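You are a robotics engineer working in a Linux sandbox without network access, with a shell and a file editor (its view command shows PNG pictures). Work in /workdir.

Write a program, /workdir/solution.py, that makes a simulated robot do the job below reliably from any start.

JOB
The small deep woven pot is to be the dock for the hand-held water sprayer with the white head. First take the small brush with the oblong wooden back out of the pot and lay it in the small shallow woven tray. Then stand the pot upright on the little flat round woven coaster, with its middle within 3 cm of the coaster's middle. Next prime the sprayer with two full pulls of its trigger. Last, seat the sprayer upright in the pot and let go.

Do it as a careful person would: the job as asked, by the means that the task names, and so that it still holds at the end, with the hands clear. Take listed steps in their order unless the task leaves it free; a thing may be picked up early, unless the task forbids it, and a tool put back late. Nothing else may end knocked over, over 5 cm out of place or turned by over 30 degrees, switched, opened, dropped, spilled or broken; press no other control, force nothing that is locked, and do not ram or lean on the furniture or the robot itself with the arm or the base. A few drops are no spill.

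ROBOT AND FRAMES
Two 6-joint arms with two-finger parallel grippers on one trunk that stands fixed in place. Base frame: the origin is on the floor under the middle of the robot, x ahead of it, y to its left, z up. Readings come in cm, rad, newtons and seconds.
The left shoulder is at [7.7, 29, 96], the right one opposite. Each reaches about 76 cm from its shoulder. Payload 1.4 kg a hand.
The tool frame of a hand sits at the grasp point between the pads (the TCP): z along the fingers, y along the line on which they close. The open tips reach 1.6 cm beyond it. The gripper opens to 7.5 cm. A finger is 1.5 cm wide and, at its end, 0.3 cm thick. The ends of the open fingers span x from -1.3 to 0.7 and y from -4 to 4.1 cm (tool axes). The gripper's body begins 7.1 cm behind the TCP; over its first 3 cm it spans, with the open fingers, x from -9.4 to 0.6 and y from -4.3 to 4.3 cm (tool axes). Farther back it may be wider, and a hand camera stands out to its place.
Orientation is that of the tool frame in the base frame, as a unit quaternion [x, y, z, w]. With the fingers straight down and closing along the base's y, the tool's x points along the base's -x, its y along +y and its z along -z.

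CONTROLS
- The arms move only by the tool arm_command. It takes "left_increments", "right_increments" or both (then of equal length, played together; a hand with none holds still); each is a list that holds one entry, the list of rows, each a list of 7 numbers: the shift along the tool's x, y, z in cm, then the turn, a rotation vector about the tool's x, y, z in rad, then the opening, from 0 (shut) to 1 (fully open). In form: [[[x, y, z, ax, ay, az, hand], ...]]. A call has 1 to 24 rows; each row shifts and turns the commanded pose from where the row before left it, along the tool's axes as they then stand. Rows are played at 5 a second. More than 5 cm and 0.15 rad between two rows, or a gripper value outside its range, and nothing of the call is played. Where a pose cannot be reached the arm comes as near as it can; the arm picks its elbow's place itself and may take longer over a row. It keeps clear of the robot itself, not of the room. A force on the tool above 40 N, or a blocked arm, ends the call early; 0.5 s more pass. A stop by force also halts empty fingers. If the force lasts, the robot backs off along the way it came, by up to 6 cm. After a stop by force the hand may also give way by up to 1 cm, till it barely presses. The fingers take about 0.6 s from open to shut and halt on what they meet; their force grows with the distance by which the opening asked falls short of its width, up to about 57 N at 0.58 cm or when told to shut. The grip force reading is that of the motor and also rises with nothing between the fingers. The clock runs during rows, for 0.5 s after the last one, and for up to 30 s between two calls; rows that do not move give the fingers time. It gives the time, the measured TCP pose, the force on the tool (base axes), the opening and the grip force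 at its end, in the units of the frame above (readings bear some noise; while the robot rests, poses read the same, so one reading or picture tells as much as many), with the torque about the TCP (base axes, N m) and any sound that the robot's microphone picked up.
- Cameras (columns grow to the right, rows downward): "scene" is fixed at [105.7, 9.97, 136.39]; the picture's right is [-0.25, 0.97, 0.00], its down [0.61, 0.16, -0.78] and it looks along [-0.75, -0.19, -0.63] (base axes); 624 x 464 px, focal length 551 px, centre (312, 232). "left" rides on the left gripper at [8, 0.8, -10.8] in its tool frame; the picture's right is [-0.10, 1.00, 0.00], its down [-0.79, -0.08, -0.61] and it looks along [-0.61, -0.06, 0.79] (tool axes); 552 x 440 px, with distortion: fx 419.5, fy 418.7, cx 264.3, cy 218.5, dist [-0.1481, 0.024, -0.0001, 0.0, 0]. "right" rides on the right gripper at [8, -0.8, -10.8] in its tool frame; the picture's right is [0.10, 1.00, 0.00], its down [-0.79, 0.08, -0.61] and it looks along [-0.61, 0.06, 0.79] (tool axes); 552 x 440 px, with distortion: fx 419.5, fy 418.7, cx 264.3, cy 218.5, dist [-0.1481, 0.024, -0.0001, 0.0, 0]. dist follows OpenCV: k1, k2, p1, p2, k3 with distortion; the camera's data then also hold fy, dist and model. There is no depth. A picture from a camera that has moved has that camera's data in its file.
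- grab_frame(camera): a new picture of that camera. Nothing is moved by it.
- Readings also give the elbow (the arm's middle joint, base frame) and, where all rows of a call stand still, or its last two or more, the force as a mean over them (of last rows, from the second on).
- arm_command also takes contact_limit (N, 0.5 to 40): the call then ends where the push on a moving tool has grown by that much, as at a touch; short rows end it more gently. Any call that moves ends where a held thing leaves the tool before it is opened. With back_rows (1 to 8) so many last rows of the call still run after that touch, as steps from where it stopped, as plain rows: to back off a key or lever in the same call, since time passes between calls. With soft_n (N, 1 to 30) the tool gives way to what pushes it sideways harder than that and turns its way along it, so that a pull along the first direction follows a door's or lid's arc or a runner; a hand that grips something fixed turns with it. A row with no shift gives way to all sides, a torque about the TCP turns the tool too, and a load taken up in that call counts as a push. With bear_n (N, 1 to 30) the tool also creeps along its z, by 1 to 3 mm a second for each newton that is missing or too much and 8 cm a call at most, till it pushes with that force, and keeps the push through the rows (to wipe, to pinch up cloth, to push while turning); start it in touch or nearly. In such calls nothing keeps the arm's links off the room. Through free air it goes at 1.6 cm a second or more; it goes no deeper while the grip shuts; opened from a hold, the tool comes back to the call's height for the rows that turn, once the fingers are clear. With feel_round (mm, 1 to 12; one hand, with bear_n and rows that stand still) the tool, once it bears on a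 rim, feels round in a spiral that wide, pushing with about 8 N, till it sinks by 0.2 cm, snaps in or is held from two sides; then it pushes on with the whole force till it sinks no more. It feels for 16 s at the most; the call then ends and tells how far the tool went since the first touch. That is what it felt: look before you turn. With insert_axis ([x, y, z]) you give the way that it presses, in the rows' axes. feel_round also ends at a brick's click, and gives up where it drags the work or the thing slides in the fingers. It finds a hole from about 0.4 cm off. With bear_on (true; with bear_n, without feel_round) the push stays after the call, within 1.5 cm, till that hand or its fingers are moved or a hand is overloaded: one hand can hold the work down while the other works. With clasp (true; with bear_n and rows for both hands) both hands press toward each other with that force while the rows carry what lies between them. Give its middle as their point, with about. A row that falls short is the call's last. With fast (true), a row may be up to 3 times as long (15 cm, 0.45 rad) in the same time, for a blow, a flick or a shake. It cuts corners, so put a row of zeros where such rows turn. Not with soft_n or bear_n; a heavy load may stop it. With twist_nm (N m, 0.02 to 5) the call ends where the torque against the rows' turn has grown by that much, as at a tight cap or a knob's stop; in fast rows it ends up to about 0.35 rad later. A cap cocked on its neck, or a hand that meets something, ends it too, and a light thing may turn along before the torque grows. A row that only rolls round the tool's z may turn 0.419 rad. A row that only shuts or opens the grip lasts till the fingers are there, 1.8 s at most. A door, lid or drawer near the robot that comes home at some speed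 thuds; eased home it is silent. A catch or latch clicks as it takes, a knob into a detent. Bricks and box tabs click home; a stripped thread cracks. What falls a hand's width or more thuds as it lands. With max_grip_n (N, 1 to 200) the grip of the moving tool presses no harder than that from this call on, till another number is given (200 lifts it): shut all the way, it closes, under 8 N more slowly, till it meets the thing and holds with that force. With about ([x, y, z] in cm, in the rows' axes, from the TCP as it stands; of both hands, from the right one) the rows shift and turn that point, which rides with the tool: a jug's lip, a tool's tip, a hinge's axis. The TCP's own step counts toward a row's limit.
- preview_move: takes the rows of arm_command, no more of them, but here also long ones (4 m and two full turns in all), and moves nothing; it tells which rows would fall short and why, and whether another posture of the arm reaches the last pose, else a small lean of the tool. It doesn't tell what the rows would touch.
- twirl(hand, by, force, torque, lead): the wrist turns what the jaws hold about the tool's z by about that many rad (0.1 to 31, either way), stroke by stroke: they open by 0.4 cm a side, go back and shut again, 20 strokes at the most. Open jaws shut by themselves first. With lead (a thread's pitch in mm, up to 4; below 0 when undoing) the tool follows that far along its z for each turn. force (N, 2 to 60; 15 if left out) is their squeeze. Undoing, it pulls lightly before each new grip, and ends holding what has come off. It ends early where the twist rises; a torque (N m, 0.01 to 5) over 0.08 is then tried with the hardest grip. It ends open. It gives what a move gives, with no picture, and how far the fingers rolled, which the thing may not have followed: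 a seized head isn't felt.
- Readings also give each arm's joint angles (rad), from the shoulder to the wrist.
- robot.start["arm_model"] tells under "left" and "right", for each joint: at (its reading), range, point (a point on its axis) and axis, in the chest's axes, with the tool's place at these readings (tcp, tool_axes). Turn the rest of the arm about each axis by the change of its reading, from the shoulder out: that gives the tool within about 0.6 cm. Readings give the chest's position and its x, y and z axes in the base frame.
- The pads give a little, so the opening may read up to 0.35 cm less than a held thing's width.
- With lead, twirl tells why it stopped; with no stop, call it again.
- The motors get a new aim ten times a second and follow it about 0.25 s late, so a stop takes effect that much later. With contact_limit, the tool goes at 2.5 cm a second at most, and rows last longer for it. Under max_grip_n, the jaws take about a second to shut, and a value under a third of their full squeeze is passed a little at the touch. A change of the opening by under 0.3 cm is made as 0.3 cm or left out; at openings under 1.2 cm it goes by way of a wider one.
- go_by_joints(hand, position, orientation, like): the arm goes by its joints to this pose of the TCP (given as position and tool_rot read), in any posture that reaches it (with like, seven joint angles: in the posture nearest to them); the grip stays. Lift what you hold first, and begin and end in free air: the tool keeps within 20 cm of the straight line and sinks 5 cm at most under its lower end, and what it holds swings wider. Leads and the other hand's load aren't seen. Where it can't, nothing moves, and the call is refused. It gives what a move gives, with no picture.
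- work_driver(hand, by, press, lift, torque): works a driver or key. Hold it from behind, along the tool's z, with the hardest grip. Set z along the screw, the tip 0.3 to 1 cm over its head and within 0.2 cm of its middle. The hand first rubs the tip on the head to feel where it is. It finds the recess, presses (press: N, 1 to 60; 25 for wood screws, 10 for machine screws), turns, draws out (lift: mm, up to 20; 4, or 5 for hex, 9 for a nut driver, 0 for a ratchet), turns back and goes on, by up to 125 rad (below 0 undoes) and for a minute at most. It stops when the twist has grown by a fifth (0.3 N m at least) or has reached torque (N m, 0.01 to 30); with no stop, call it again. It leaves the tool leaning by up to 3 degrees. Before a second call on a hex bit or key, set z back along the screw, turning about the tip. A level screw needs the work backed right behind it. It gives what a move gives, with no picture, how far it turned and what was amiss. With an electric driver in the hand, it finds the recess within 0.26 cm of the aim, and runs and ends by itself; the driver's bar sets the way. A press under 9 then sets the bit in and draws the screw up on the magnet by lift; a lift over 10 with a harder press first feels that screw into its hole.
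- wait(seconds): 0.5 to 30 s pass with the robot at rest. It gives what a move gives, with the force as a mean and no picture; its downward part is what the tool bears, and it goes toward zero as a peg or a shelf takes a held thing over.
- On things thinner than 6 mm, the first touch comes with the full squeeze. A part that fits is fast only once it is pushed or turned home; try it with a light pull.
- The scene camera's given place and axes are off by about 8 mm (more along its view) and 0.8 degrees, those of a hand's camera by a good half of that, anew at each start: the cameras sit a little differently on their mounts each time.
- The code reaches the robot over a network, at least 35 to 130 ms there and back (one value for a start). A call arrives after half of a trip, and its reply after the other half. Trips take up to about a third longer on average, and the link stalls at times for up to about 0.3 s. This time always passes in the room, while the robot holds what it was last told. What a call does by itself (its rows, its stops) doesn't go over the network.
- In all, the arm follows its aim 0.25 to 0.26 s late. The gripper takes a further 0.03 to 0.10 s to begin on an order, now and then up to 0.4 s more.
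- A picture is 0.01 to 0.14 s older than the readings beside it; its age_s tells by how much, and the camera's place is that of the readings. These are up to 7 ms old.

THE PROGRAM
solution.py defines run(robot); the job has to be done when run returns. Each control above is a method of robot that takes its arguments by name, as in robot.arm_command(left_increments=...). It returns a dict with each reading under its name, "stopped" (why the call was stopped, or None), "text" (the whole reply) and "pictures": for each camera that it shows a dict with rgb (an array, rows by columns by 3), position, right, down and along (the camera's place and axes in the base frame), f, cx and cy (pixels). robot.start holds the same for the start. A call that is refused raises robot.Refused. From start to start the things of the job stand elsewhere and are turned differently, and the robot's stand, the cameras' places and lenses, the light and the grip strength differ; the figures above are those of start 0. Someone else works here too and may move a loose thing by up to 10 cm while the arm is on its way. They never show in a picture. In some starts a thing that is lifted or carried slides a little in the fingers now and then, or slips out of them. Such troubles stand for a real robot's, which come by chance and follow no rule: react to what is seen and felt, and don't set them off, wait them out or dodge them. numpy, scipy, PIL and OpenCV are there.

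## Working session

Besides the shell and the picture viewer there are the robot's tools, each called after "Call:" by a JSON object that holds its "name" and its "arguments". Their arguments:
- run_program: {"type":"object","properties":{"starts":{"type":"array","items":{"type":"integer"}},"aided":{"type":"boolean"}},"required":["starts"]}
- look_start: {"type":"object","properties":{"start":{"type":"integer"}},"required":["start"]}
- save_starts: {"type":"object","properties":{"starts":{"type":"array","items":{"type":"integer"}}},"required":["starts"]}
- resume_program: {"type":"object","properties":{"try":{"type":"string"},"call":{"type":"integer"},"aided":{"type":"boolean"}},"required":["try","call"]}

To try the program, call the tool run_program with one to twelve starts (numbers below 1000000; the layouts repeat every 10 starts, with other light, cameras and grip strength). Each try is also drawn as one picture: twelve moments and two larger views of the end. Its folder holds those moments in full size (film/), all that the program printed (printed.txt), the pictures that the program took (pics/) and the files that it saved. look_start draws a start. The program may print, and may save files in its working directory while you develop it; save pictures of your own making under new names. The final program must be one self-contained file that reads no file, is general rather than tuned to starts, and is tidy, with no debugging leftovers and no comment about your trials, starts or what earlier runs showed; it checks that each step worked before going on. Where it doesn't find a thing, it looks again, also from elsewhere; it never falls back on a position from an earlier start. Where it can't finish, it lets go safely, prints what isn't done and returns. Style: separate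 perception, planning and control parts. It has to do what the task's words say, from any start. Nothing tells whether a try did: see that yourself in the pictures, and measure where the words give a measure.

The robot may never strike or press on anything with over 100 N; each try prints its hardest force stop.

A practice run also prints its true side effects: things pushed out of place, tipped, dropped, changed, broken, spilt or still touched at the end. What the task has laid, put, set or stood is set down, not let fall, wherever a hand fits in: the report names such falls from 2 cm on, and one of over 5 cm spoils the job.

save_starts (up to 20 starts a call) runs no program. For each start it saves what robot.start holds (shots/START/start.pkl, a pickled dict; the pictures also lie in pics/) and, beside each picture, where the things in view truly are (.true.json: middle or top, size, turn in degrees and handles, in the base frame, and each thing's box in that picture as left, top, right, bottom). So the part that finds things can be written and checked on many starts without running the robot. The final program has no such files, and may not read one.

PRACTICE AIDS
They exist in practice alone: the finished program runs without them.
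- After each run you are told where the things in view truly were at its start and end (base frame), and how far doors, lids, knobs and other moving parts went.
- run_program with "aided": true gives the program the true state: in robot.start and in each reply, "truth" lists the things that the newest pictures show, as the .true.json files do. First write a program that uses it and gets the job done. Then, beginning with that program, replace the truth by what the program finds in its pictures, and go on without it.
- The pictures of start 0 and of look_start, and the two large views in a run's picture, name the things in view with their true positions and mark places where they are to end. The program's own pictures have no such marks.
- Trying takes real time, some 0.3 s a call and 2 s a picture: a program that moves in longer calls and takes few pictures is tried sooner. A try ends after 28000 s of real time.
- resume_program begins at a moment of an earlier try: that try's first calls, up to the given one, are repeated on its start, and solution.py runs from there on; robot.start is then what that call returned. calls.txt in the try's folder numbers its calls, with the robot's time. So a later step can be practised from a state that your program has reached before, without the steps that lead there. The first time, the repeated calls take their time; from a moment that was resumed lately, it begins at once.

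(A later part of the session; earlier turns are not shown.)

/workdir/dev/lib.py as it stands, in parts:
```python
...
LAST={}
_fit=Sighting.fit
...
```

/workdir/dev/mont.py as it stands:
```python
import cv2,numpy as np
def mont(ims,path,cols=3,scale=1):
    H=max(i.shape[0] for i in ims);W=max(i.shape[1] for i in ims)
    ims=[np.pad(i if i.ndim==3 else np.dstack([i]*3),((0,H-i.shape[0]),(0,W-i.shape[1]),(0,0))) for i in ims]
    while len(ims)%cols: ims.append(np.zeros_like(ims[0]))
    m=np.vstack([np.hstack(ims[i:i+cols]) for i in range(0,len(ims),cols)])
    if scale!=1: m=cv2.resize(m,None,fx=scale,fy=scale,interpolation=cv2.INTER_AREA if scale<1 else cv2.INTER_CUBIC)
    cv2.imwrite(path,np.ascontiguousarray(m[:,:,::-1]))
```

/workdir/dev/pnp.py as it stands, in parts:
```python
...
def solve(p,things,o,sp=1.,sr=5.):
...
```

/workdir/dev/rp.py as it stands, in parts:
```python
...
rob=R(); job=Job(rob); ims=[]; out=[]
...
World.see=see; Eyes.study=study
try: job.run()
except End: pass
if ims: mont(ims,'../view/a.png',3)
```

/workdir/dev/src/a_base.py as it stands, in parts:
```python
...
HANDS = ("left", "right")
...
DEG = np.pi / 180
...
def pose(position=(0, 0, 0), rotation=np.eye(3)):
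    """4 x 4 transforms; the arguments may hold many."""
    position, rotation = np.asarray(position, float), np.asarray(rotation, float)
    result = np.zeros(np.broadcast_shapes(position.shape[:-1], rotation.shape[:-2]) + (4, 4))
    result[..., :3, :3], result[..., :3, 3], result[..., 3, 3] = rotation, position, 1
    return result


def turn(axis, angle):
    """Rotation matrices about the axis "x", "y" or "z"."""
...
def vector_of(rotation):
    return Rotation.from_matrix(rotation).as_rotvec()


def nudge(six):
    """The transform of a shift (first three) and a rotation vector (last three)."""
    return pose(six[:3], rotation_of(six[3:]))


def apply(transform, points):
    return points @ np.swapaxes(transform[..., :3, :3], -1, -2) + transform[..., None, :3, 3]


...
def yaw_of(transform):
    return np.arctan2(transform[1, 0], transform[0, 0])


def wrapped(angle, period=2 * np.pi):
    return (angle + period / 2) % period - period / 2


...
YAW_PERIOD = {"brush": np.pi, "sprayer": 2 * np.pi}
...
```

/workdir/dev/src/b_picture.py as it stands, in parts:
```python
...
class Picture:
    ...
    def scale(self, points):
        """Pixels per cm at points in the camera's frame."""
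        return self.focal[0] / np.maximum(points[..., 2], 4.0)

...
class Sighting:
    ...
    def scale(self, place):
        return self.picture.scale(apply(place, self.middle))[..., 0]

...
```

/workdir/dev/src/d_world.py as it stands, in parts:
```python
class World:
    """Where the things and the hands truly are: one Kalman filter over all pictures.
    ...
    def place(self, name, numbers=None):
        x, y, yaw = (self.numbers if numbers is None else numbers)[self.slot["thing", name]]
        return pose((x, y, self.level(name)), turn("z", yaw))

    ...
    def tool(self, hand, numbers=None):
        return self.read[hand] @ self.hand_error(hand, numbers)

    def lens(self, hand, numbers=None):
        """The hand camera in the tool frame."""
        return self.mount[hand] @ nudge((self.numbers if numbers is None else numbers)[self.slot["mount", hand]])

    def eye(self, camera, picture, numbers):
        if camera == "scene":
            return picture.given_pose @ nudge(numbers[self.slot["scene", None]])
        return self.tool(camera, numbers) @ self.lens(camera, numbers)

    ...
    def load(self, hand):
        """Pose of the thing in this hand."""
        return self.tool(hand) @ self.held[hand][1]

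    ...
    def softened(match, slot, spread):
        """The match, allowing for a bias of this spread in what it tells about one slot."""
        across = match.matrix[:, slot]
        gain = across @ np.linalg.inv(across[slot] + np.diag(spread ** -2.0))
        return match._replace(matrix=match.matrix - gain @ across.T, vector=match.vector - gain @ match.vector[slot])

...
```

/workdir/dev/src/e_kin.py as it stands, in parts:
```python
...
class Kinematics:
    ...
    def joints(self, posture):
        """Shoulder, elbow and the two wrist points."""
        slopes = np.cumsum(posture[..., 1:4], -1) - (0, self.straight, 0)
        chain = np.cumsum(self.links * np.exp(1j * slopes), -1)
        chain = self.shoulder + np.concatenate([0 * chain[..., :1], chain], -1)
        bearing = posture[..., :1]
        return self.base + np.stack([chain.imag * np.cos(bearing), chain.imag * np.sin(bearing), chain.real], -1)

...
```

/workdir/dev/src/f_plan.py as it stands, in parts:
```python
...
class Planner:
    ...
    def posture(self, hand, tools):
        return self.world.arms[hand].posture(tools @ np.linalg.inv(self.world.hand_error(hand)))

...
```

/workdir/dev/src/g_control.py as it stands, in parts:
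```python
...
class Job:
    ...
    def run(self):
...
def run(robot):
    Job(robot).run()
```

```bash
cd /workdir/dev; python rp.py 007_start3 -v -r 0,97 -p 69,74,90,93,96,97 | grep -E '  (left|right)' | cut -c1-180
```

```text
  0   left tra 0.28/1.00 e-0.1,0.2 | pot 0.35/0.81 e0.2,0.1 | coa 0.73/1.00 e0.5,0.1 [ 0.1  0.2  0.1 -2.   1.1 -2. ]
  0   right tra 0.58/1.00 e0.3,0.8 | pot 0.38/0.68 e0.1,0.7 | coa 0.72/1.00 e0.6,0.5 | bru 0.38/0.85 e0.2,0.8,3 [-0.1 -0.2  0.2  2.7  3.8  2.7]
  6   right pot 0.48/0.81 e0.5,1.2 | bru 0.72/1.00 e0.5,1.5,1 [ 0.1  0.4  0.4 -0.2  3.4  2.6]
  9   right pot 0.50/0.88 e0.3,1.4 | bru 0.72/1.00 e0.3,1.6,1 [ 0.3  0.1  0.6 -1.1  3.1  2.3]
 11   right pot 0.53/0.89 e0.3,1.4 | bru 0.65/1.00 e0.3,1.6,1 [ 0.3 -0.   0.6 -2.   3.1  2.6]
 23   left tra XX 0.20/0.38 | pot 0.53/0.62 e0.4,1.5 [-0.1  0.1  0.1 -0.1 -0.3 -1. ]
 30   right tra 0.43/0.81 e0.4,0.9 | pot 0.42/0.93 e0.2,0.9 | coa 1.00/1.00 e0.5,0.8 | bru 0.82/0.96 e0.2,1.0,-0 [-0.   0.9  0.6 -2.7  4.5  3.9]
 36   right pot XX 0.28/0.28 | coa 0.80/0.87 e0.4,0.9 [ 0.6  0.4  0.5 -0.3  7.2  3.6]
 39   right pot XX 0.27/0.29 | coa 0.70/1.00 e0.4,0.9 [ 0.8  0.4  0.5 -0.1  7.3  3.6]
 42   right pot XX 0.27/0.30 | coa 0.73/1.00 e0.3,0.9 [0.9 0.3 0.5 0.  7.3 3.7]
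 53   left tra XX 0.38/0.53 | bru 0.78/0.78 e0.2,1.0,-0 [-0.   0.   0.1  1.3 -0.8 -2.4]
 60   right pot 0.47/0.74 e-0.1,0.9 [1.5 0.3 1.  1.1 7.1 1. ]
 69   right spr 0.49/0.76 e-0.7,1.0,0 [ 2.1  0.6  0.6 -1.1  6.8 -0.4]
 72   right spr 0.50/0.77 e-0.8,1.0,1 [ 2.4  0.6  0.6 -0.8  5.8 -0.8]
 74   right spr 0.47/0.84 e-0.8,1.0,1 [ 2.6  0.6  0.6 -0.5  5.3 -0.9]
 90   right spr XX 0.03/0.17 [ 1.3  0.4  0.4 -0.3  4.7  1. ]
 93   right spr XX 0.11/0.84 [ 1.3  0.4  0.4 -0.4  4.6  1.1]
 96   right spr XX 0.08/0.80 [ 1.2  0.4  0.4 -0.4  4.6  1.1]
```

View /workdir/view/a.png

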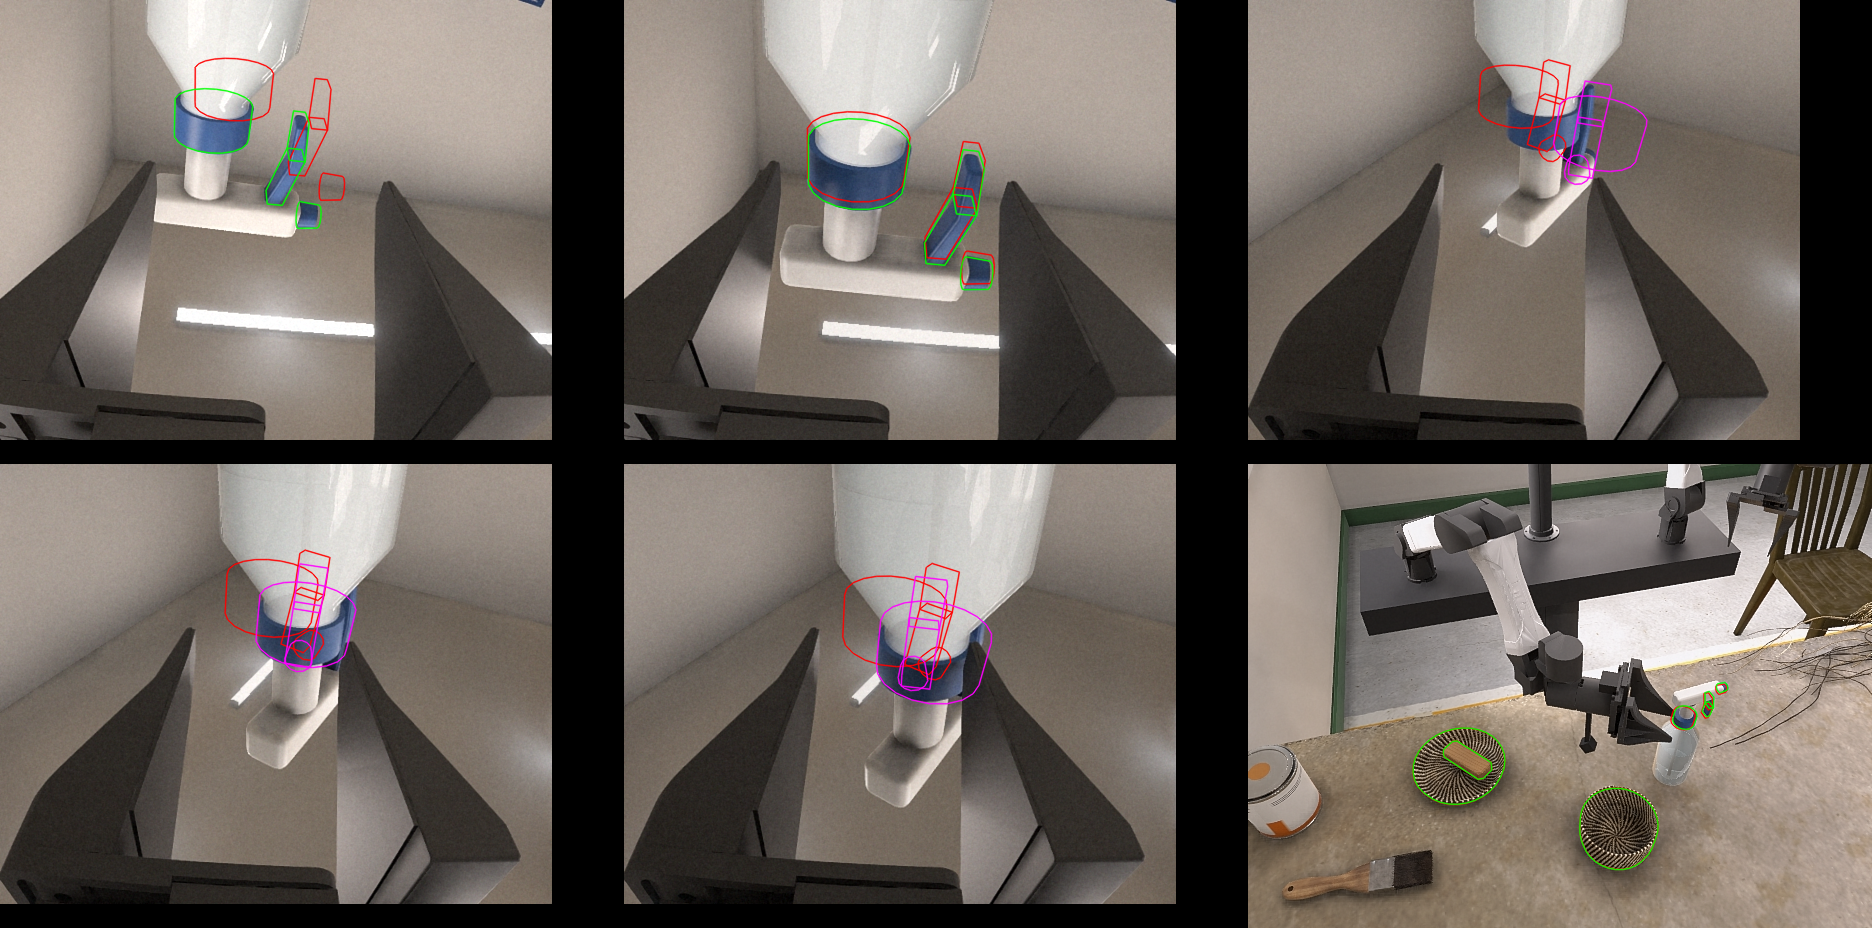

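```bash
cd /workdir/dev; cat > he1.py <<'E'
"""collect hand-camera measurements against the truth"""
import sys
src=open('rp.py').read().replace("try: job.run()\nexcept End: pass","")
exec(src)
M=[]
_m=World.measure
def measure(self,cam,si,name,found):
    ok=_m(self,cam,si,name,found)
    if ok and cam!='scene' and name in rob.T and LAST['match'].of_view>.7:
        tp=rob.T[name].copy(); rd=self.read[cam]; ln=self.lens(cam)
        if name not in YAW_PERIOD: tp[:3,:3]=np.eye(3)
        elif name=='brush': tp[:3,:3]=turn('z',yaw_of(self.place(name))+wrapped(yaw_of(tp)-yaw_of(self.place(name)),np.pi))
        po=lambda n: np.linalg.inv(rd@nudge(n)@ln)@tp@pose(n[6:9]*[1,1,1],turn('z',n[9]))
        first=np.linalg.inv(self.eye(cam,si.picture,self.numbers))@pose(self.place(name)[:3,3],tp[:3,:3])
        s=.05+2/float(si.scale(first))
        m=_fit(si,lambda n:np.linalg.inv(rd@nudge(n)@ln)@tp@pose(n[6:9],turn('z',n[9])),np.zeros(10),np.diag(np.square([3,3,3,.15,.15,.15,s,s,s*.6,s*.15])),range(10),first)
        if m:
            m=World.softened(m,np.arange(6,10),np.array([s,s,s*.6,s*.15])*0+1e3) if 0 else m
            A=m.matrix.copy(); A[6:,6:]+=np.diag(np.array([s,s,s*.6,s*.15])**-2.); G=A[:6,6:]@np.linalg.inv(A[6:,6:])
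            M.append(dict(i=rob.i,hand=cam,name=name,q=self.posture[cam],A=A[:6,:6]-G@A[6:,:6],b=m.vector[:6]-G@m.vector[6:],x=m.numbers[:6],fv=self.finger_views[cam]))
    return ok
World.measure=measure
LO=9999
try: job.run()
except End: pass
pickle.dump((M,job.world.arms),open(f'/tmp/he_{run_}.pkl','wb'))
E
cp -r src /tmp/src_007; (for s in 0 1 2 3 4; do python he1.py 007_start$s >/dev/null; done) & (for s in 6 8 9; do python he1.py 007_start$s >/dev/null; done); wait
cat > he2.py <<'E'
from lib import *
def twists(arm,q):
    T=arm.tool(q); J=[]
    for j in range(6):
        D=np.linalg.inv(T)@arm.tool(q+1e-5*np.eye(6)[j]); J.append(np.r_[D[:3,3],vector_of(D[:3,:3])]/1e-5)
    return np.array(J).T
def torque(arm,q):
    def U(q):
        j=arm.joints(q); return 1.2*(j[0,2]+j[1,2])/2+1.0*(j[1,2]+j[2,2])/2+0.6*j[3,2]+0.9*apply(arm.tool(q),np.array([[-4,0,-10.]]))[0,2]
    return np.array([(U(q+1e-5*e)-U(q))/1e-5 for e in np.eye(6)])*.0981
C=[.5]*3+[3*DEG]*3
models={'const':lambda a,q:(np.eye(6),[1]*3+[4*DEG]*3),
 'joint':lambda a,q:(np.c_[twists(a,q),np.eye(6)],[2*DEG]*6+[.25]*3+[.6*DEG]*3),
 'joint+c':lambda a,q:(np.c_[twists(a,q),np.eye(6)],[2*DEG]*6+C),
 'joint+flex':lambda a,q:(np.c_[twists(a,q),np.eye(6),twists(a,q)*torque(a,q)],[2*DEG]*6+[.25]*3+[.6*DEG]*3+[.01,.005,.005,.02,.02,.02]),
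}
for f in sorted(glob.glob('/tmp/he_*.pkl')):
    M,arms=pickle.load(open(f,'rb'))
    for h in HANDS:
        ms=[m for m in M if m['hand']==h]
        if len(ms)<14: continue
        o=f'{f[8:-4]} {h[0]} n{len(ms)}'
        for k,fn in models.items():
            Hs=[fn(arms[h],m['q'])[0] for m in ms]; sd=np.array(fn(arms[h],ms[0]['q'])[1])
            A=np.diag(sd**-2.)+sum(H.T@m['A']@H for H,m in zip(Hs,ms)); p=np.linalg.solve(A,sum(H.T@m['b'] for H,m in zip(Hs,ms)))
            chi=[]
            for H,m in zip(Hs,ms):
                x0=np.linalg.solve(m['A']+np.diag(np.array([5,5,5,.3,.3,.3])**-2.),m['b']); d=H@p-x0; chi.append(d@m['A']@d)
            o+=f' | {k} {np.mean(chi):.1f}'
            if k=='joint': o+=str(np.round(p[:6]/DEG,1))
            if k=='joint+flex': o+=str(np.round(p[12:]/DEG,2))
        print(o)
E
python he2.py
```

```text
Traceback (most recent call last):
  File "/workdir/dev/he1.py", line 24, in <module>
    try: job.run()
         ~~~~~~~^^
  File "/workdir/dev/src/g_control.py", line 113, in run
    self.eyes.study(camera, self.robot.start["pictures"][camera], SHAPES.keys() - self.world.known - {"brush"})
    ~~~~~~~~~~~~~~~^^^^^^^^^^^^^^^^^^^^^^^^^^^^^^^^^^^^^^^^^^^^^^^^^^^^^^^^^^^^^^^^^^^^^^^^^^^^^^^^^^^^^^^^^^^^
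  File "<string>", line 46, in study
  File "/workdir/dev/src/d_world.py", line 262, in study
    if (name in lost or name in world.standing()) and world.see(camera, picture, name, name in lost):
                                                      ~~~~~~~~~^^^^^^^^^^^^^^^^^^^^^^^^^^^^^^^^^^^^^
  File "<string>", line 33, in see
  File "/workdir/dev/src/d_world.py", line 206, in see
    if self.measure(camera, sighting, name, found):
       ~~~~~~~~~~~~^^^^^^^^^^^^^^^^^^^^^^^^^^^^^^^
  File "/workdir/dev/he1.py", line 16, in measure
    m=_fit(si,lambda n:np.linalg.inv(rd@nudge(n)@ln)@tp@pose(n[6:9],turn('z',n[9])),np.zeros(10),np.diag(np.square([3,3,3,.15,.15,.15,s,s,s*.6,s*.15])),range(10),first)
      ^^^^
NameError: name '_fit' is not defined
Traceback (most recent call last):
  File "/workdir/dev/he1.py", line 24, in <module>
    try: job.run()
         ~~~~~~~^^
  File "/workdir/dev/src/g_control.py", line 113, in run
    self.eyes.study(camera, self.robot.start["pictures"][camera], SHAPES.keys() - self.world.known - {"brush"})
    ~~~~~~~~~~~~~~~^^^^^^^^^^^^^^^^^^^^^^^^^^^^^^^^^^^^^^^^^^^^^^^^^^^^^^^^^^^^^^^^^^^^^^^^^^^^^^^^^^^^^^^^^^^^
  File "<string>", line 46, in study
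  File "/workdir/dev/src/d_world.py", line 262, in study
    if (name in lost or name in world.standing()) and world.see(camera, picture, name, name in lost):
                                                      ~~~~~~~~~^^^^^^^^^^^^^^^^^^^^^^^^^^^^^^^^^^^^^
  File "<string>", line 33, in see
  File "/workdir/dev/src/d_world.py", line 206, in see
    if self.measure(camera, sighting, name, found):
       ~~~~~~~~~~~~^^^^^^^^^^^^^^^^^^^^^^^^^^^^^^^
  File "/workdir/dev/he1.py", line 16, in measure
    m=_fit(si,lambda n:np.linalg.inv(rd@nudge(n)@ln)@tp@pose(n[6:9],turn('z',n[9])),np.zeros(10),np.diag(np.square([3,3,3,.15,.15,.15,s,s,s*.6,s*.15])),range(10),first)
      ^^^^
NameError: name '_fit' is not defined
Traceback (most recent call last):
  File "/workdir/dev/he1.py", line 24, in <module>
    try: job.run()
         ~~~~~~~^^
  File "/workdir/dev/src/g_control.py", line 113, in run
    self.eyes.study(camera, self.robot.start["pictures"][camera], SHAPES.keys() - self.world.known - {"brush"})
    ~~~~~~~~~~~~~~~^^^^^^^^^^^^^^^^^^^^^^^^^^^^^^^^^^^^^^^^^^^^^^^^^^^^^^^^^^^^^^^^^^^^^^^^^^^^^^^^^^^^^^^^^^^^
  File "<string>", line 46, in study
  File "/workdir/dev/src/d_world.py", line 262, in study
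    if (name in lost or name in world.standing()) and world.see(camera, picture, name, name in lost):
                                                      ~~~~~~~~~^^^^^^^^^^^^^^^^^^^^^^^^^^^^^^^^^^^^^
  File "<string>", line 33, in see
  File "/workdir/dev/src/d_world.py", line 206, in see
    if self.measure(camera, sighting, name, found):
       ~~~~~~~~~~~~^^^^^^^^^^^^^^^^^^^^^^^^^^^^^^^
  File "/workdir/dev/he1.py", line 16, in measure
    m=_fit(si,lambda n:np.linalg.inv(rd@nudge(n)@ln)@tp@pose(n[6:9],turn('z',n[9])),np.zeros(10),np.diag(np.square([3,3,3,.15,.15,.15,s,s,s*.6,s*.15])),range(10),first)
      ^^^^
NameError: name '_fit' is not defined
Traceback (most recent call last):
  File "/workdir/dev/he1.py", line 24, in <module>
    try: job.run()
         ~~~~~~~^^
  File "/workdir/dev/src/g_control.py", line 113, in run
    self.eyes.study(camera, self.robot.start["pictures"][camera], SHAPES.keys() - self.world.known - {"brush"})
    ~~~~~~~~~~~~~~~^^^^^^^^^^^^^^^^^^^^^^^^^^^^^^^^^^^^^^^^^^^^^^^^^^^^^^^^^^^^^^^^^^^^^^^^^^^^^^^^^^^^^^^^^^^^
  File "<string>", line 46, in study
  File "/workdir/dev/src/d_world.py", line 262, in study
    if (name in lost or name in world.standing()) and world.see(camera, picture, name, name in lost):
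                                                      ~~~~~~~~~^^^^^^^^^^^^^^^^^^^^^^^^^^^^^^^^^^^^^
  File "<string>", line 33, in see
  File "/workdir/dev/src/d_world.py", line 206, in see
    if self.measure(camera, sighting, name, found):
       ~~~~~~~~~~~~^^^^^^^^^^^^^^^^^^^^^^^^^^^^^^^
  File "/workdir/dev/he1.py", line 16, in measure
    m=_fit(si,lambda n:np.linalg.inv(rd@nudge(n)@ln)@tp@pose(n[6:9],turn('z',n[9])),np.zeros(10),np.diag(np.square([3,3,3,.15,.15,.15,s,s,s*.6,s*.15])),range(10),first)
      ^^^^
NameError: name '_fit' is not defined
Traceback (most recent call last):
  File "/workdir/dev/he1.py", line 24, in <module>
    try: job.run()
         ~~~~~~~^^
  File "/workdir/dev/src/g_control.py", line 113, in run
    self.eyes.study(camera, self.robot.start["pictures"][camera], SHAPES.keys() - self.world.known - {"brush"})
    ~~~~~~~~~~~~~~~^^^^^^^^^^^^^^^^^^^^^^^^^^^^^^^^^^^^^^^^^^^^^^^^^^^^^^^^^^^^^^^^^^^^^^^^^^^^^^^^^^^^^^^^^^^^
  File "<string>", line 46, in study
  File "/workdir/dev/src/d_world.py", line 262, in study
    if (name in lost or name in world.standing()) and world.see(camera, picture, name, name in lost):
                                                      ~~~~~~~~~^^^^^^^^^^^^^^^^^^^^^^^^^^^^^^^^^^^^^
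  File "<string>", line 33, in see
  File "/workdir/dev/src/d_world.py", line 206, in see
    if self.measure(camera, sighting, name, found):
       ~~~~~~~~~~~~^^^^^^^^^^^^^^^^^^^^^^^^^^^^^^^
  File "/workdir/dev/he1.py", line 16, in measure
    m=_fit(si,lambda n:np.linalg.inv(rd@nudge(n)@ln)@tp@pose(n[6:9],turn('z',n[9])),np.zeros(10),np.diag(np.square([3,3,3,.15,.15,.15,s,s,s*.6,s*.15])),range(10),first)
      ^^^^
NameError: name '_fit' is not defined
Traceback (most recent call last):
  File "/workdir/dev/he1.py", line 24, in <module>
    try: job.run()
         ~~~~~~~^^
  File "/workdir/dev/src/g_control.py", line 113, in run
    self.eyes.study(camera, self.robot.start["pictures"][camera], SHAPES.keys() - self.world.known - {"brush"})
    ~~~~~~~~~~~~~~~^^^^^^^^^^^^^^^^^^^^^^^^^^^^^^^^^^^^^^^^^^^^^^^^^^^^^^^^^^^^^^^^^^^^^^^^^^^^^^^^^^^^^^^^^^^^
  File "<string>", line 46, in study
  File "/workdir/dev/src/d_world.py", line 262, in study
    if (name in lost or name in world.standing()) and world.see(camera, picture, name, name in lost):
                                                      ~~~~~~~~~^^^^^^^^^^^^^^^^^^^^^^^^^^^^^^^^^^^^^
  File "<string>", line 33, in see
  File "/workdir/dev/src/d_world.py", line 206, in see
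    if self.measure(camera, sighting, name, found):
       ~~~~~~~~~~~~^^^^^^^^^^^^^^^^^^^^^^^^^^^^^^^
  File "/workdir/dev/he1.py", line 16, in measure
    m=_fit(si,lambda n:np.linalg.inv(rd@nudge(n)@ln)@tp@pose(n[6:9],turn('z',n[9])),np.zeros(10),np.diag(np.square([3,3,3,.15,.15,.15,s,s,s*.6,s*.15])),range(10),first)
      ^^^^
NameError: name '_fit' is not defined
Traceback (most recent call last):
  File "/workdir/dev/he1.py", line 24, in <module>
    try: job.run()
         ~~~~~~~^^
  File "/workdir/dev/src/g_control.py", line 113, in run
    self.eyes.study(camera, self.robot.start["pictures"][camera], SHAPES.keys() - self.world.known - {"brush"})
    ~~~~~~~~~~~~~~~^^^^^^^^^^^^^^^^^^^^^^^^^^^^^^^^^^^^^^^^^^^^^^^^^^^^^^^^^^^^^^^^^^^^^^^^^^^^^^^^^^^^^^^^^^^^
  File "<string>", line 46, in study
  File "/workdir/dev/src/d_world.py", line 262, in study
    if (name in lost or name in world.standing()) and world.see(camera, picture, name, name in lost):
                                                      ~~~~~~~~~^^^^^^^^^^^^^^^^^^^^^^^^^^^^^^^^^^^^^
  File "<string>", line 33, in see
  File "/workdir/dev/src/d_world.py", line 206, in see
    if self.measure(camera, sighting, name, found):
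       ~~~~~~~~~~~~^^^^^^^^^^^^^^^^^^^^^^^^^^^^^^^
  File "/workdir/dev/he1.py", line 16, in measure
    m=_fit(si,lambda n:np.linalg.inv(rd@nudge(n)@ln)@tp@pose(n[6:9],turn('z',n[9])),np.zeros(10),np.diag(np.square([3,3,3,.15,.15,.15,s,s,s*.6,s*.15])),range(10),first)
      ^^^^
NameError: name '_fit' is not defined
Traceback (most recent call last):
  File "/workdir/dev/he1.py", line 24, in <module>
    try: job.run()
         ~~~~~~~^^
  File "/workdir/dev/src/g_control.py", line 113, in run
    self.eyes.study(camera, self.robot.start["pictures"][camera], SHAPES.keys() - self.world.known - {"brush"})
    ~~~~~~~~~~~~~~~^^^^^^^^^^^^^^^^^^^^^^^^^^^^^^^^^^^^^^^^^^^^^^^^^^^^^^^^^^^^^^^^^^^^^^^^^^^^^^^^^^^^^^^^^^^^
  File "<string>", line 46, in study
  File "/workdir/dev/src/d_world.py", line 262, in study
    if (name in lost or name in world.standing()) and world.see(camera, picture, name, name in lost):
                                                      ~~~~~~~~~^^^^^^^^^^^^^^^^^^^^^^^^^^^^^^^^^^^^^
  File "<string>", line 33, in see
  File "/workdir/dev/src/d_world.py", line 206, in see
    if self.measure(camera, sighting, name, found):
       ~~~~~~~~~~~~^^^^^^^^^^^^^^^^^^^^^^^^^^^^^^^
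  File "/workdir/dev/he1.py", line 16, in measure
    m=_fit(si,lambda n:np.linalg.inv(rd@nudge(n)@ln)@tp@pose(n[6:9],turn('z',n[9])),np.zeros(10),np.diag(np.square([3,3,3,.15,.15,.15,s,s,s*.6,s*.15])),range(10),first)
      ^^^^
NameError: name '_fit' is not defined
```

```bash
cd /workdir/dev; ls -la . src; wc -l src/*.py; ls /workdir/runs
```

```text
.:
total 100
drwxr-xr-x 3 agent agent 4096 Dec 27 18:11 .
drwxr-xr-x 8 agent agent 4096 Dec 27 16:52 ..
-rw-r--r-- 1 agent agent 1150 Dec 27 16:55 arm.py
-rwxr-xr-x 1 agent agent  224 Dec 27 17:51 build.sh
-rw-r--r-- 1 agent agent  923 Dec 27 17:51 devtail.py
-rw-r--r-- 1 agent agent  929 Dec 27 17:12 ev.py
-rw-r--r-- 1 agent agent 3788 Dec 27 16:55 explib.py
-rw-r--r-- 1 agent agent 1508 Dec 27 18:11 he1.py
-rw-r--r-- 1 agent agent 1658 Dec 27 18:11 he2.py
-rw-r--r-- 1 agent agent 1851 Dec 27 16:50 kin.py
-rw-r--r-- 1 agent agent 1657 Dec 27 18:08 lib.py
-rw-r--r-- 1 agent agent  542 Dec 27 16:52 mont.py
-rw-r--r-- 1 agent agent 2400 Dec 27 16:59 pnp.py
-rw-r--r-- 1 agent agent 1787 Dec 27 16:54 rect.py
-rw-r--r-- 1 agent agent 3350 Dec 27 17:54 rp.py
drwxr-xr-x 2 agent agent 4096 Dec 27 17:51 src
-rw-r--r-- 1 agent agent  704 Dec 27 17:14 t1.py
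-rw-r--r-- 1 agent agent  911 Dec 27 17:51 t2.py
-rw-r--r-- 1 agent agent  864 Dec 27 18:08 t3.py
-rw-r--r-- 1 agent agent 1139 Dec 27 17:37 t4.py
-rw-r--r-- 1 agent agent 1853 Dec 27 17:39 t5.py
-rw-r--r-- 1 agent agent  795 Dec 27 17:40 t6.py
-rw-r--r-- 1 agent agent  563 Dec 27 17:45 t7.py
-rw-r--r-- 1 agent agent  856 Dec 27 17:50 t8.py
-rw-r--r-- 1 agent agent  281 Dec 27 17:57 t9.py

src:
total 84
drwxr-xr-x 2 agent agent  4096 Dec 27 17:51 .
drwxr-xr-x 3 agent agent  4096 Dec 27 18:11 ..
-rw-r--r-- 1 agent agent  5226 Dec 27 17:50 a_base.py
-rw-r--r-- 1 agent agent 11105 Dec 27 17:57 b_picture.py
-rw-r--r-- 1 agent agent 14400 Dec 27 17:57 d_world.py
-rw-r--r-- 1 agent agent  4488 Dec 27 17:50 e_kin.py
-rw-r--r-- 1 agent agent 12410 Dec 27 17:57 f_plan.py
-rw-r--r-- 1 agent agent 12441 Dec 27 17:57 g_control.py
  136 src/a_base.py
  212 src/b_picture.py
  264 src/d_world.py
   75 src/e_kin.py
  218 src/f_plan.py
  280 src/g_control.py
 1185 total
002_start0
003_start13
003_start24
003_start8
003_start9
006_start0
007_start0
007_start1
007_start2
007_start3
007_start4
007_start5
007_start6
007_start7
007_start8
007_start9
```

```bash
cd /workdir/dev; cat src/a_base.py src/b_picture.py
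```

```text
"""Dock a water sprayer in a woven pot.

The brush goes from the pot into the tray, the pot onto the coaster; the sprayer is primed
with two pulls of its trigger and then seated in the pot.

Parts: geometry and shapes, perception (Picture, World), planning (Kinematics, Planner),
control (Hands) and the job itself (Job). Lengths are in cm, angles in rad.
"""
import itertools
from collections import namedtuple

import cv2
import numpy as np
from scipy.spatial import ConvexHull
from scipy.spatial.transform import Rotation

HANDS = ("left", "right")
UP = np.array([0.0, 0.0, 1.0])
TABLE_Z = 72.0
DEG = np.pi / 180


class Setback(Exception):
    """A step did not work out as planned."""


# ======================================================================================
# Geometry and shapes
# ======================================================================================

def pose(position=(0, 0, 0), rotation=np.eye(3)):
    """4 x 4 transforms; the arguments may hold many."""
    position, rotation = np.asarray(position, float), np.asarray(rotation, float)
    result = np.zeros(np.broadcast_shapes(position.shape[:-1], rotation.shape[:-2]) + (4, 4))
    result[..., :3, :3], result[..., :3, 3], result[..., 3, 3] = rotation, position, 1
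    return result


def turn(axis, angle):
    """Rotation matrices about the axis "x", "y" or "z"."""
    i, j = {"x": (1, 2), "y": (2, 0), "z": (0, 1)}[axis]
    result = np.broadcast_to(np.eye(3), np.shape(angle) + (3, 3)).copy()
    result[..., i, i] = result[..., j, j] = np.cos(angle)
    result[..., j, i], result[..., i, j] = np.sin(angle), -np.sin(angle)
    return result


def rotation_of(vector):
    return cv2.Rodrigues(np.array(vector, float))[0]


def vector_of(rotation):
    return Rotation.from_matrix(rotation).as_rotvec()


def nudge(six):
    """The transform of a shift (first three) and a rotation vector (last three)."""
    return pose(six[:3], rotation_of(six[3:]))


def apply(transform, points):
    return points @ np.swapaxes(transform[..., :3, :3], -1, -2) + transform[..., None, :3, 3]


def shifted(transform, shift):
    return pose(shift) @ transform


def yaw_of(transform):
    return np.arctan2(transform[1, 0], transform[0, 0])


def wrapped(angle, period=2 * np.pi):
    return (angle + period / 2) % period - period / 2


def gap(a, b):
    """Level distance between the origins of two transforms."""
    return np.linalg.norm((a - b)[..., :2, 3], axis=-1)


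def way_length(a, b, per_rad):
    """How far apart two poses are; a turn counts so many cm to the rad."""
    step = np.linalg.inv(a) @ b
    return max(np.linalg.norm(step[:3, 3]), per_rad * np.linalg.norm(vector_of(step[:3, :3])))


def other_hand(hand):
    return HANDS[hand == "left"]


def lathe(*profile, sides=32):
    """Points of a round solid, from (radius, height) pairs."""
    a = np.linspace(0, 2 * np.pi, sides, endpoint=False)
    return np.array([(r * c, r * s, z) for r, z in profile for c, s in zip(np.cos(a), np.sin(a))])


def box(xs, ys, zs):
    return np.array(list(itertools.product(xs, ys, zs)), float)


def slab(profile, half_width):
    """Points of a flat solid, from its outline in x and z."""
    return np.array([(x, y, z) for x, z in profile for y in (-half_width, half_width)])


# A thing is a list of convex parts; its origin lies in the middle of its foot, and its x runs
# along the brush's back or the sprayer's nozzle. The cue tells how a part shows in a picture.
Part = namedtuple("Part", "cue points")
POT_RADIUS, POT_HEIGHT = 6.1, 5.9
SHAPES = {
    "tray": [Part("weave", lathe((6.8, 0.0), (7.8, 0.8), (8.25, 2.1)))],
    "pot": [Part("weave", lathe((4.9, 0.0), (5.7, 1.0), (6.05, 2.6), (POT_RADIUS, 5.8)))],
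    "coaster": [Part("weave", lathe((4.6, 0.2)))],
    "brush": [Part("wood", np.vstack([box((-4.1, 4.1), (-1.8, 1.8), (2.1, 3.1)),
                                      box((-4.75, 4.75), (-1.1, 1.1), (2.1, 3.1)),
                                      box((-4.3, 4.3), (-1.35, 1.35), (3.4,))]))],
    "sprayer": [Part("blue", lathe((1.8, 14.3), (1.8, 16.0), sides=20)),
                Part("blue", slab([(3.15, 19.3), (3.95, 19.3), (4.65, 16.6), (3.87, 16.6)], 0.65)),
                Part("blue", slab([(3.87, 16.6), (4.65, 16.6), (4.45, 14.55), (3.85, 14.55)], 0.65)),
                Part("blue", lathe((0.75, 5.1), (0.65, 6.2), sides=12)[:, [2, 1, 0]] + 20.3 * UP),
                Part(None, box((-2.8, 5.1), (-1.1, 1.1), (19.25, 21.4))),
                Part(None, lathe((1.1, 16.0), (1.1, 19.3), sides=12)),
                Part(None, lathe((3.2, 0.0), (3.2, 11.2), (1.55, 14.3), sides=16))],
}
YAW_PERIOD = {"brush": np.pi, "sprayer": 2 * np.pi}
RESTS_ON = {"brush": ("pot", "tray"), "pot": ("coaster",), "sprayer": ("pot",)}
FLOOR = 0.38        # height of the coaster's top and of the pot's and the tray's floor
FULL_OPENING = 7.5


def finger(side, opening, whole=False):
    """One finger in the tool frame: its slim end, or all of it."""
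    cuts = [(1.6, -0.6, 0.6, 0.2), (-0.6, -2.2, 0.62, 0.55)] + whole * [(-7.1, -7.5, 0.7, 2.7)]
    return np.vstack([box((top, bottom), (side * opening / 2, side * (opening / 2 + thick)), (z,))
                      for z, top, bottom, thick in cuts])


# ======================================================================================
# Perception
# ======================================================================================

def disc(size):
    size = max(3, int(size) | 1)
    return cv2.getStructuringElement(cv2.MORPH_ELLIPSE, (size, size))


def blurred(image, sigma):
    return cv2.GaussianBlur(image, (0, 0), sigma)


def lookup(image, pixels):
    """Interpolated values of an image at these pixels; zero outside of it."""
    flat = np.clip(pixels, -9, 9999).reshape(-1, pixels.shape[-2], 2).astype(np.float32)
    rows = [cv2.remap(image, flat[i:i + 30000], None, cv2.INTER_LINEAR)
            for i in range(0, len(flat), 30000)]
    return np.vstack(rows).reshape(pixels.shape[:-1])


class Picture:
    """One picture with its lens, and the cues by which the things show in it."""

    def __init__(self, data):
        self.rgb = data["rgb"].astype(np.float32)
        self.focal = np.array([data["f"], data.get("fy", data["f"])])
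        self.centre = np.array([data["cx"], data["cy"]]) - 0.5
        self.radial = data.get("dist", (0, 0))[:2]
        axes = np.array([data["right"], data["down"], data["along"]]).T
        self.given_pose = pose(data["position"], Rotation.from_matrix(axes).as_matrix())
        self.cues = {}

    def project(self, points):
        """Pixels of points in the camera's frame."""
        flat = points[..., :2] / np.maximum(points[..., 2:], 0.5)
        r2 = np.minimum((flat ** 2).sum(-1, keepdims=True), 1.2)
        return flat * (1 + self.radial[0] * r2 + self.radial[1] * r2 ** 2) * self.focal + self.centre

    def scale(self, points):
        """Pixels per cm at points in the camera's frame."""
        return self.focal[0] / np.maximum(points[..., 2], 4.0)

    def cover(self, solids):
        """Mask of the pixels that these convex solids cover (points in the camera's frame)."""
        mask = np.zeros(self.rgb.shape[:2], np.uint8)
        for points in solids:
            if points[:, 2].max() > 1:
                hull = cv2.convexHull(np.round(self.project(points)).astype(np.int32))
                cv2.fillConvexPoly(mask, hull, 1)
        return mask

    def cue(self, kind, scale):
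        """Map from 0 to 1 of how much each pixel looks like this kind, at about this scale."""
        scale = 1.3 ** round(np.log(scale) / np.log(1.3)) if kind in ("weave", "wood") else 0
        if (kind, scale) not in self.cues:
            self.cues[kind, scale] = np.clip(getattr(self, "_" + kind)(scale), 0, 1).astype(np.float32)
        return self.cues[kind, scale]

    def _weave(self, scale):
        grey = np.log(blurred(self.rgb.mean(2), max(0.5, 0.04 * scale)) + 8)
        kernel = disc(max(7, 0.8 * scale))
        ripple = (cv2.morphologyEx(grey, cv2.MORPH_CLOSE, kernel)
                  - cv2.morphologyEx(grey, cv2.MORPH_OPEN, kernel))
        return (ripple - 0.12) / 0.35

    def _wood(self, scale):
        colour = np.log(blurred(self.rgb, max(0.7, 0.04 * scale)) + 15)
        red = colour[..., 0] - colour[..., 1]
        warm = np.clip((red - np.median(red) - 0.06) / 0.12, 0, 1) * (1 - self.cue("weave", scale))
        light = warm * np.exp(colour[..., 0])
        brightest = cv2.dilate(cv2.morphologyEx(light, cv2.MORPH_OPEN, disc(0.7 * scale)), np.ones((int(4 * scale),) * 2))
        warm *= np.clip((np.exp(colour[..., 0]) / (brightest + 1) - 0.35) / 0.2, 0, 1)
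        return cv2.morphologyEx(warm, cv2.MORPH_OPEN, disc(0.7 * scale))

    def _blue(self, _):
        colour = blurred(self.rgb, 0.6)
        colour = colour / np.median(colour.reshape(-1, 3) / (colour.mean(2).reshape(-1, 1) + 1), axis=0)
        return ((colour[..., 2] - colour[..., 0]) / (colour[..., 2] + 15) - 0.15) / 0.3

    def _dark(self, _):
        return (5.5 - np.log(blurred(self.rgb[..., 0], 0.6) + 8)) / 3


def outline(pixels, count):
    """Evenly spaced samples on the convex outline of projected points (many sets at once).

    Gives the two point indices between which each sample lies, its share of the way from the
    first to the second, its pixel and the outward normal.
    """
    angles = np.linspace(0, 2 * np.pi, count, endpoint=False) + 0.01
    corners = np.argmax(pixels @ np.array([np.cos(angles), np.sin(angles)]), axis=-2)
    starts = np.take_along_axis(pixels, corners[..., None], -2)
    steps = np.roll(starts, -1, -2) - starts
    lengths = np.linalg.norm(steps, axis=-1) + 1e-9
    ends = np.cumsum(lengths, -1)
    way = (np.arange(count) + 0.5) / count * ends[..., -1:]
    side = (way[..., None] > ends[..., None, :]).sum(-1)
    first, second, length, end = (np.take_along_axis(a, side, -1)
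                                  for a in (corners, np.roll(corners, -1, -1), lengths, ends))
    start, step = (np.take_along_axis(a, side[..., None], -2) for a in (starts, steps))
    share = 1 - (end - way) / length
    normal = step[..., ::-1] * (1, -1) / length[..., None]
    return first, second, share, start + share[..., None] * step, normal


# The fitted numbers; the measurement as information matrix and vector; the share of the whole
# outline, and of the outline in view, that has an edge in the picture.
Match = namedtuple("Match", "numbers matrix vector of_whole of_view")


class Sighting:
    """Matches the parts of one thing against one picture; poses are in the camera's frame."""

    PROBE = {"weave": 0.7, "wood": 0.6, "blue": 0.3, "dark": 0.15}   # cm either side of an outline
    CONTRAST = {"weave": 0.25, "wood": 0.3, "blue": 0.35, "dark": 0.06}

    def __init__(self, picture, parts, hidden, near):
        self.picture, self.all_parts = picture, parts
        self.parts = [p for p in parts if p.cue]
        self.kind = self.parts[0].cue
        self.middle = self.parts[0].points.mean(0)[None]
        self.seen = np.ones(picture.rgb.shape[:2], np.float32) - hidden
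        self.cue = picture.cue(self.kind, float(picture.scale(apply(near, self.middle))[0]))

    def scale(self, place):
        return self.picture.scale(apply(place, self.middle))[..., 0]

    def fill(self, places):
        """How much the middle of the first part looks like the thing at each pose; a cheap test."""
        points = self.parts[0].points
        core = self.middle + np.abs(points - self.middle).max(0)[[1, 1, 2]] * lathe((0.7, 0.3), sides=6)
        return lookup(self.cue * self.seen, self.picture.project(apply(places, core))).mean(-1)

    def score(self, places, parts=None):
        """Contrast across the outline at each pose (to 1), and the share of the outline in view."""
        reach = np.maximum(self.PROBE[self.kind] * self.scale(places), 1.5)[..., None, None]
        contrast, shown = [], []
        for part in self.parts[:parts]:
            *_, pixel, normal = outline(self.picture.project(apply(places, part.points)), 24)
            inner, outer = pixel - reach * normal, pixel + reach * normal
            seen = lookup(self.seen, inner) * lookup(self.seen, outer)
            contrast.append(seen * (lookup(self.cue, inner) - lookup(self.cue, outer)))
            shown.append(seen)
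        return np.mean(contrast, axis=(0, -1)), np.mean(shown, axis=(0, -1))

    def edges(self, place, search):
        """Outline points, their normals, their edges in the picture, and how many are in view."""
        scale = float(self.scale(place))
        width = int(max(3, self.PROBE[self.kind] * scale))
        reach = int(max(5, 2 * search * scale * (1.7 if self.kind == "weave" else 1)))
        offsets = 0.5 * (np.arange(-reach - width, reach + width) + 0.5)
        found, in_view = [], 0
        for part in self.parts:
            first, second, share, _, normal = outline(self.picture.project(apply(place, part.points)), 60)
            points = part.points[first] + share[:, None] * (part.points[second] - part.points[first])
            pixel = self.picture.project(apply(place, points))
            probes = pixel[:, None] + offsets[:, None] * normal[:, None]
            sums = np.pad(np.cumsum(lookup(self.cue, probes), 1), ((0, 0), (1, 0)))
            step = (2 * sums[:, width:-width] - sums[:, :-2 * width] - sums[:, 2 * width:]) / width
            best = np.argmax(step - 0.05 * np.linspace(-1, 1, 2 * reach + 1) ** 2, axis=1)
            edge = pixel + 0.5 * (best - reach)[:, None] * normal
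            across = np.array([-0.5, 0, 0.5])[:, None] * width * normal[:, None]
            shown = (lookup(self.seen, pixel[:, None] + across).min(1) > 0.9) & ~self.screened(part, place, points)
            good = (shown & (step.max(1) > self.CONTRAST[self.kind]) & (best > 0) & (best < 2 * reach)
                    & (lookup(self.seen, edge[:, None] + across).min(1) > 0.9))
            found.append((points[good], normal[good], edge[good]))
            in_view += shown.sum()
        return *(np.vstack(column) for column in zip(*found)), in_view

    def screened(self, part, place, points):
        """Which points of a part lie behind, or at the joint with, another part of the thing."""
        eye = np.linalg.inv(place)[:3, 3]
        rays = (eye - points) / np.linalg.norm(eye - points, axis=1, keepdims=True)
        way = points[:, None] + np.arange(0, 8, 0.5)[:, None] * rays[:, None]
        result = np.zeros(len(points), bool)
        for other in self.all_parts:
            if other is not part:
                faces = ConvexHull(other.points).equations
                result |= ((way @ faces[:, :3].T + faces[:, 3]).max(-1) < 0.08).any(1)
        return result

    def fit(self, place_of, mean, covariance, free, place, searches=(0.8, 0.6, 0.45, 0.35, 0.35)):
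        """Refines the numbers from which place_of gives the pose, under a Gaussian prior.

        Only the numbers listed in free bear on the pose. Gives a Match, or None.
        """
        numbers, prior = mean.copy(), np.linalg.inv(covariance)
        for search in searches:
            points, normal, edge, in_view = self.edges(place, search)
            if len(points) < 8:
                return None
            noise = 0.7 + {"weave": 0.07, "wood": 0.06}.get(self.kind, 0.01) * float(self.scale(place))

            def misses(at):
                return ((edge - self.picture.project(apply(place_of(at), points))) * normal).sum(1)

            for _ in range(4 if search == searches[0] else 2):
                miss = misses(numbers)
                slope = np.zeros((len(miss), len(numbers)))
                for i in free:
                    slope[:, i] = (miss - misses(numbers + 1e-4 * (np.arange(len(numbers)) == i))) / 1e-4
                spread = max(noise, 1.5 * np.median(np.abs(miss)))
                weight = 0.2 / noise ** 2 / (1 + (miss / spread) ** 2) ** 2
                matrix = slope.T @ (weight[:, None] * slope)
                vector = slope.T @ (weight * (miss + slope @ numbers))
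                numbers = np.linalg.solve(prior + matrix, prior @ mean + vector)
            place = place_of(numbers)
        matched = (np.abs(misses(numbers)) < 2.7 * noise).sum()
        return Match(numbers, matrix, vector, matched / (60 * len(self.parts)), matched / in_view)
```

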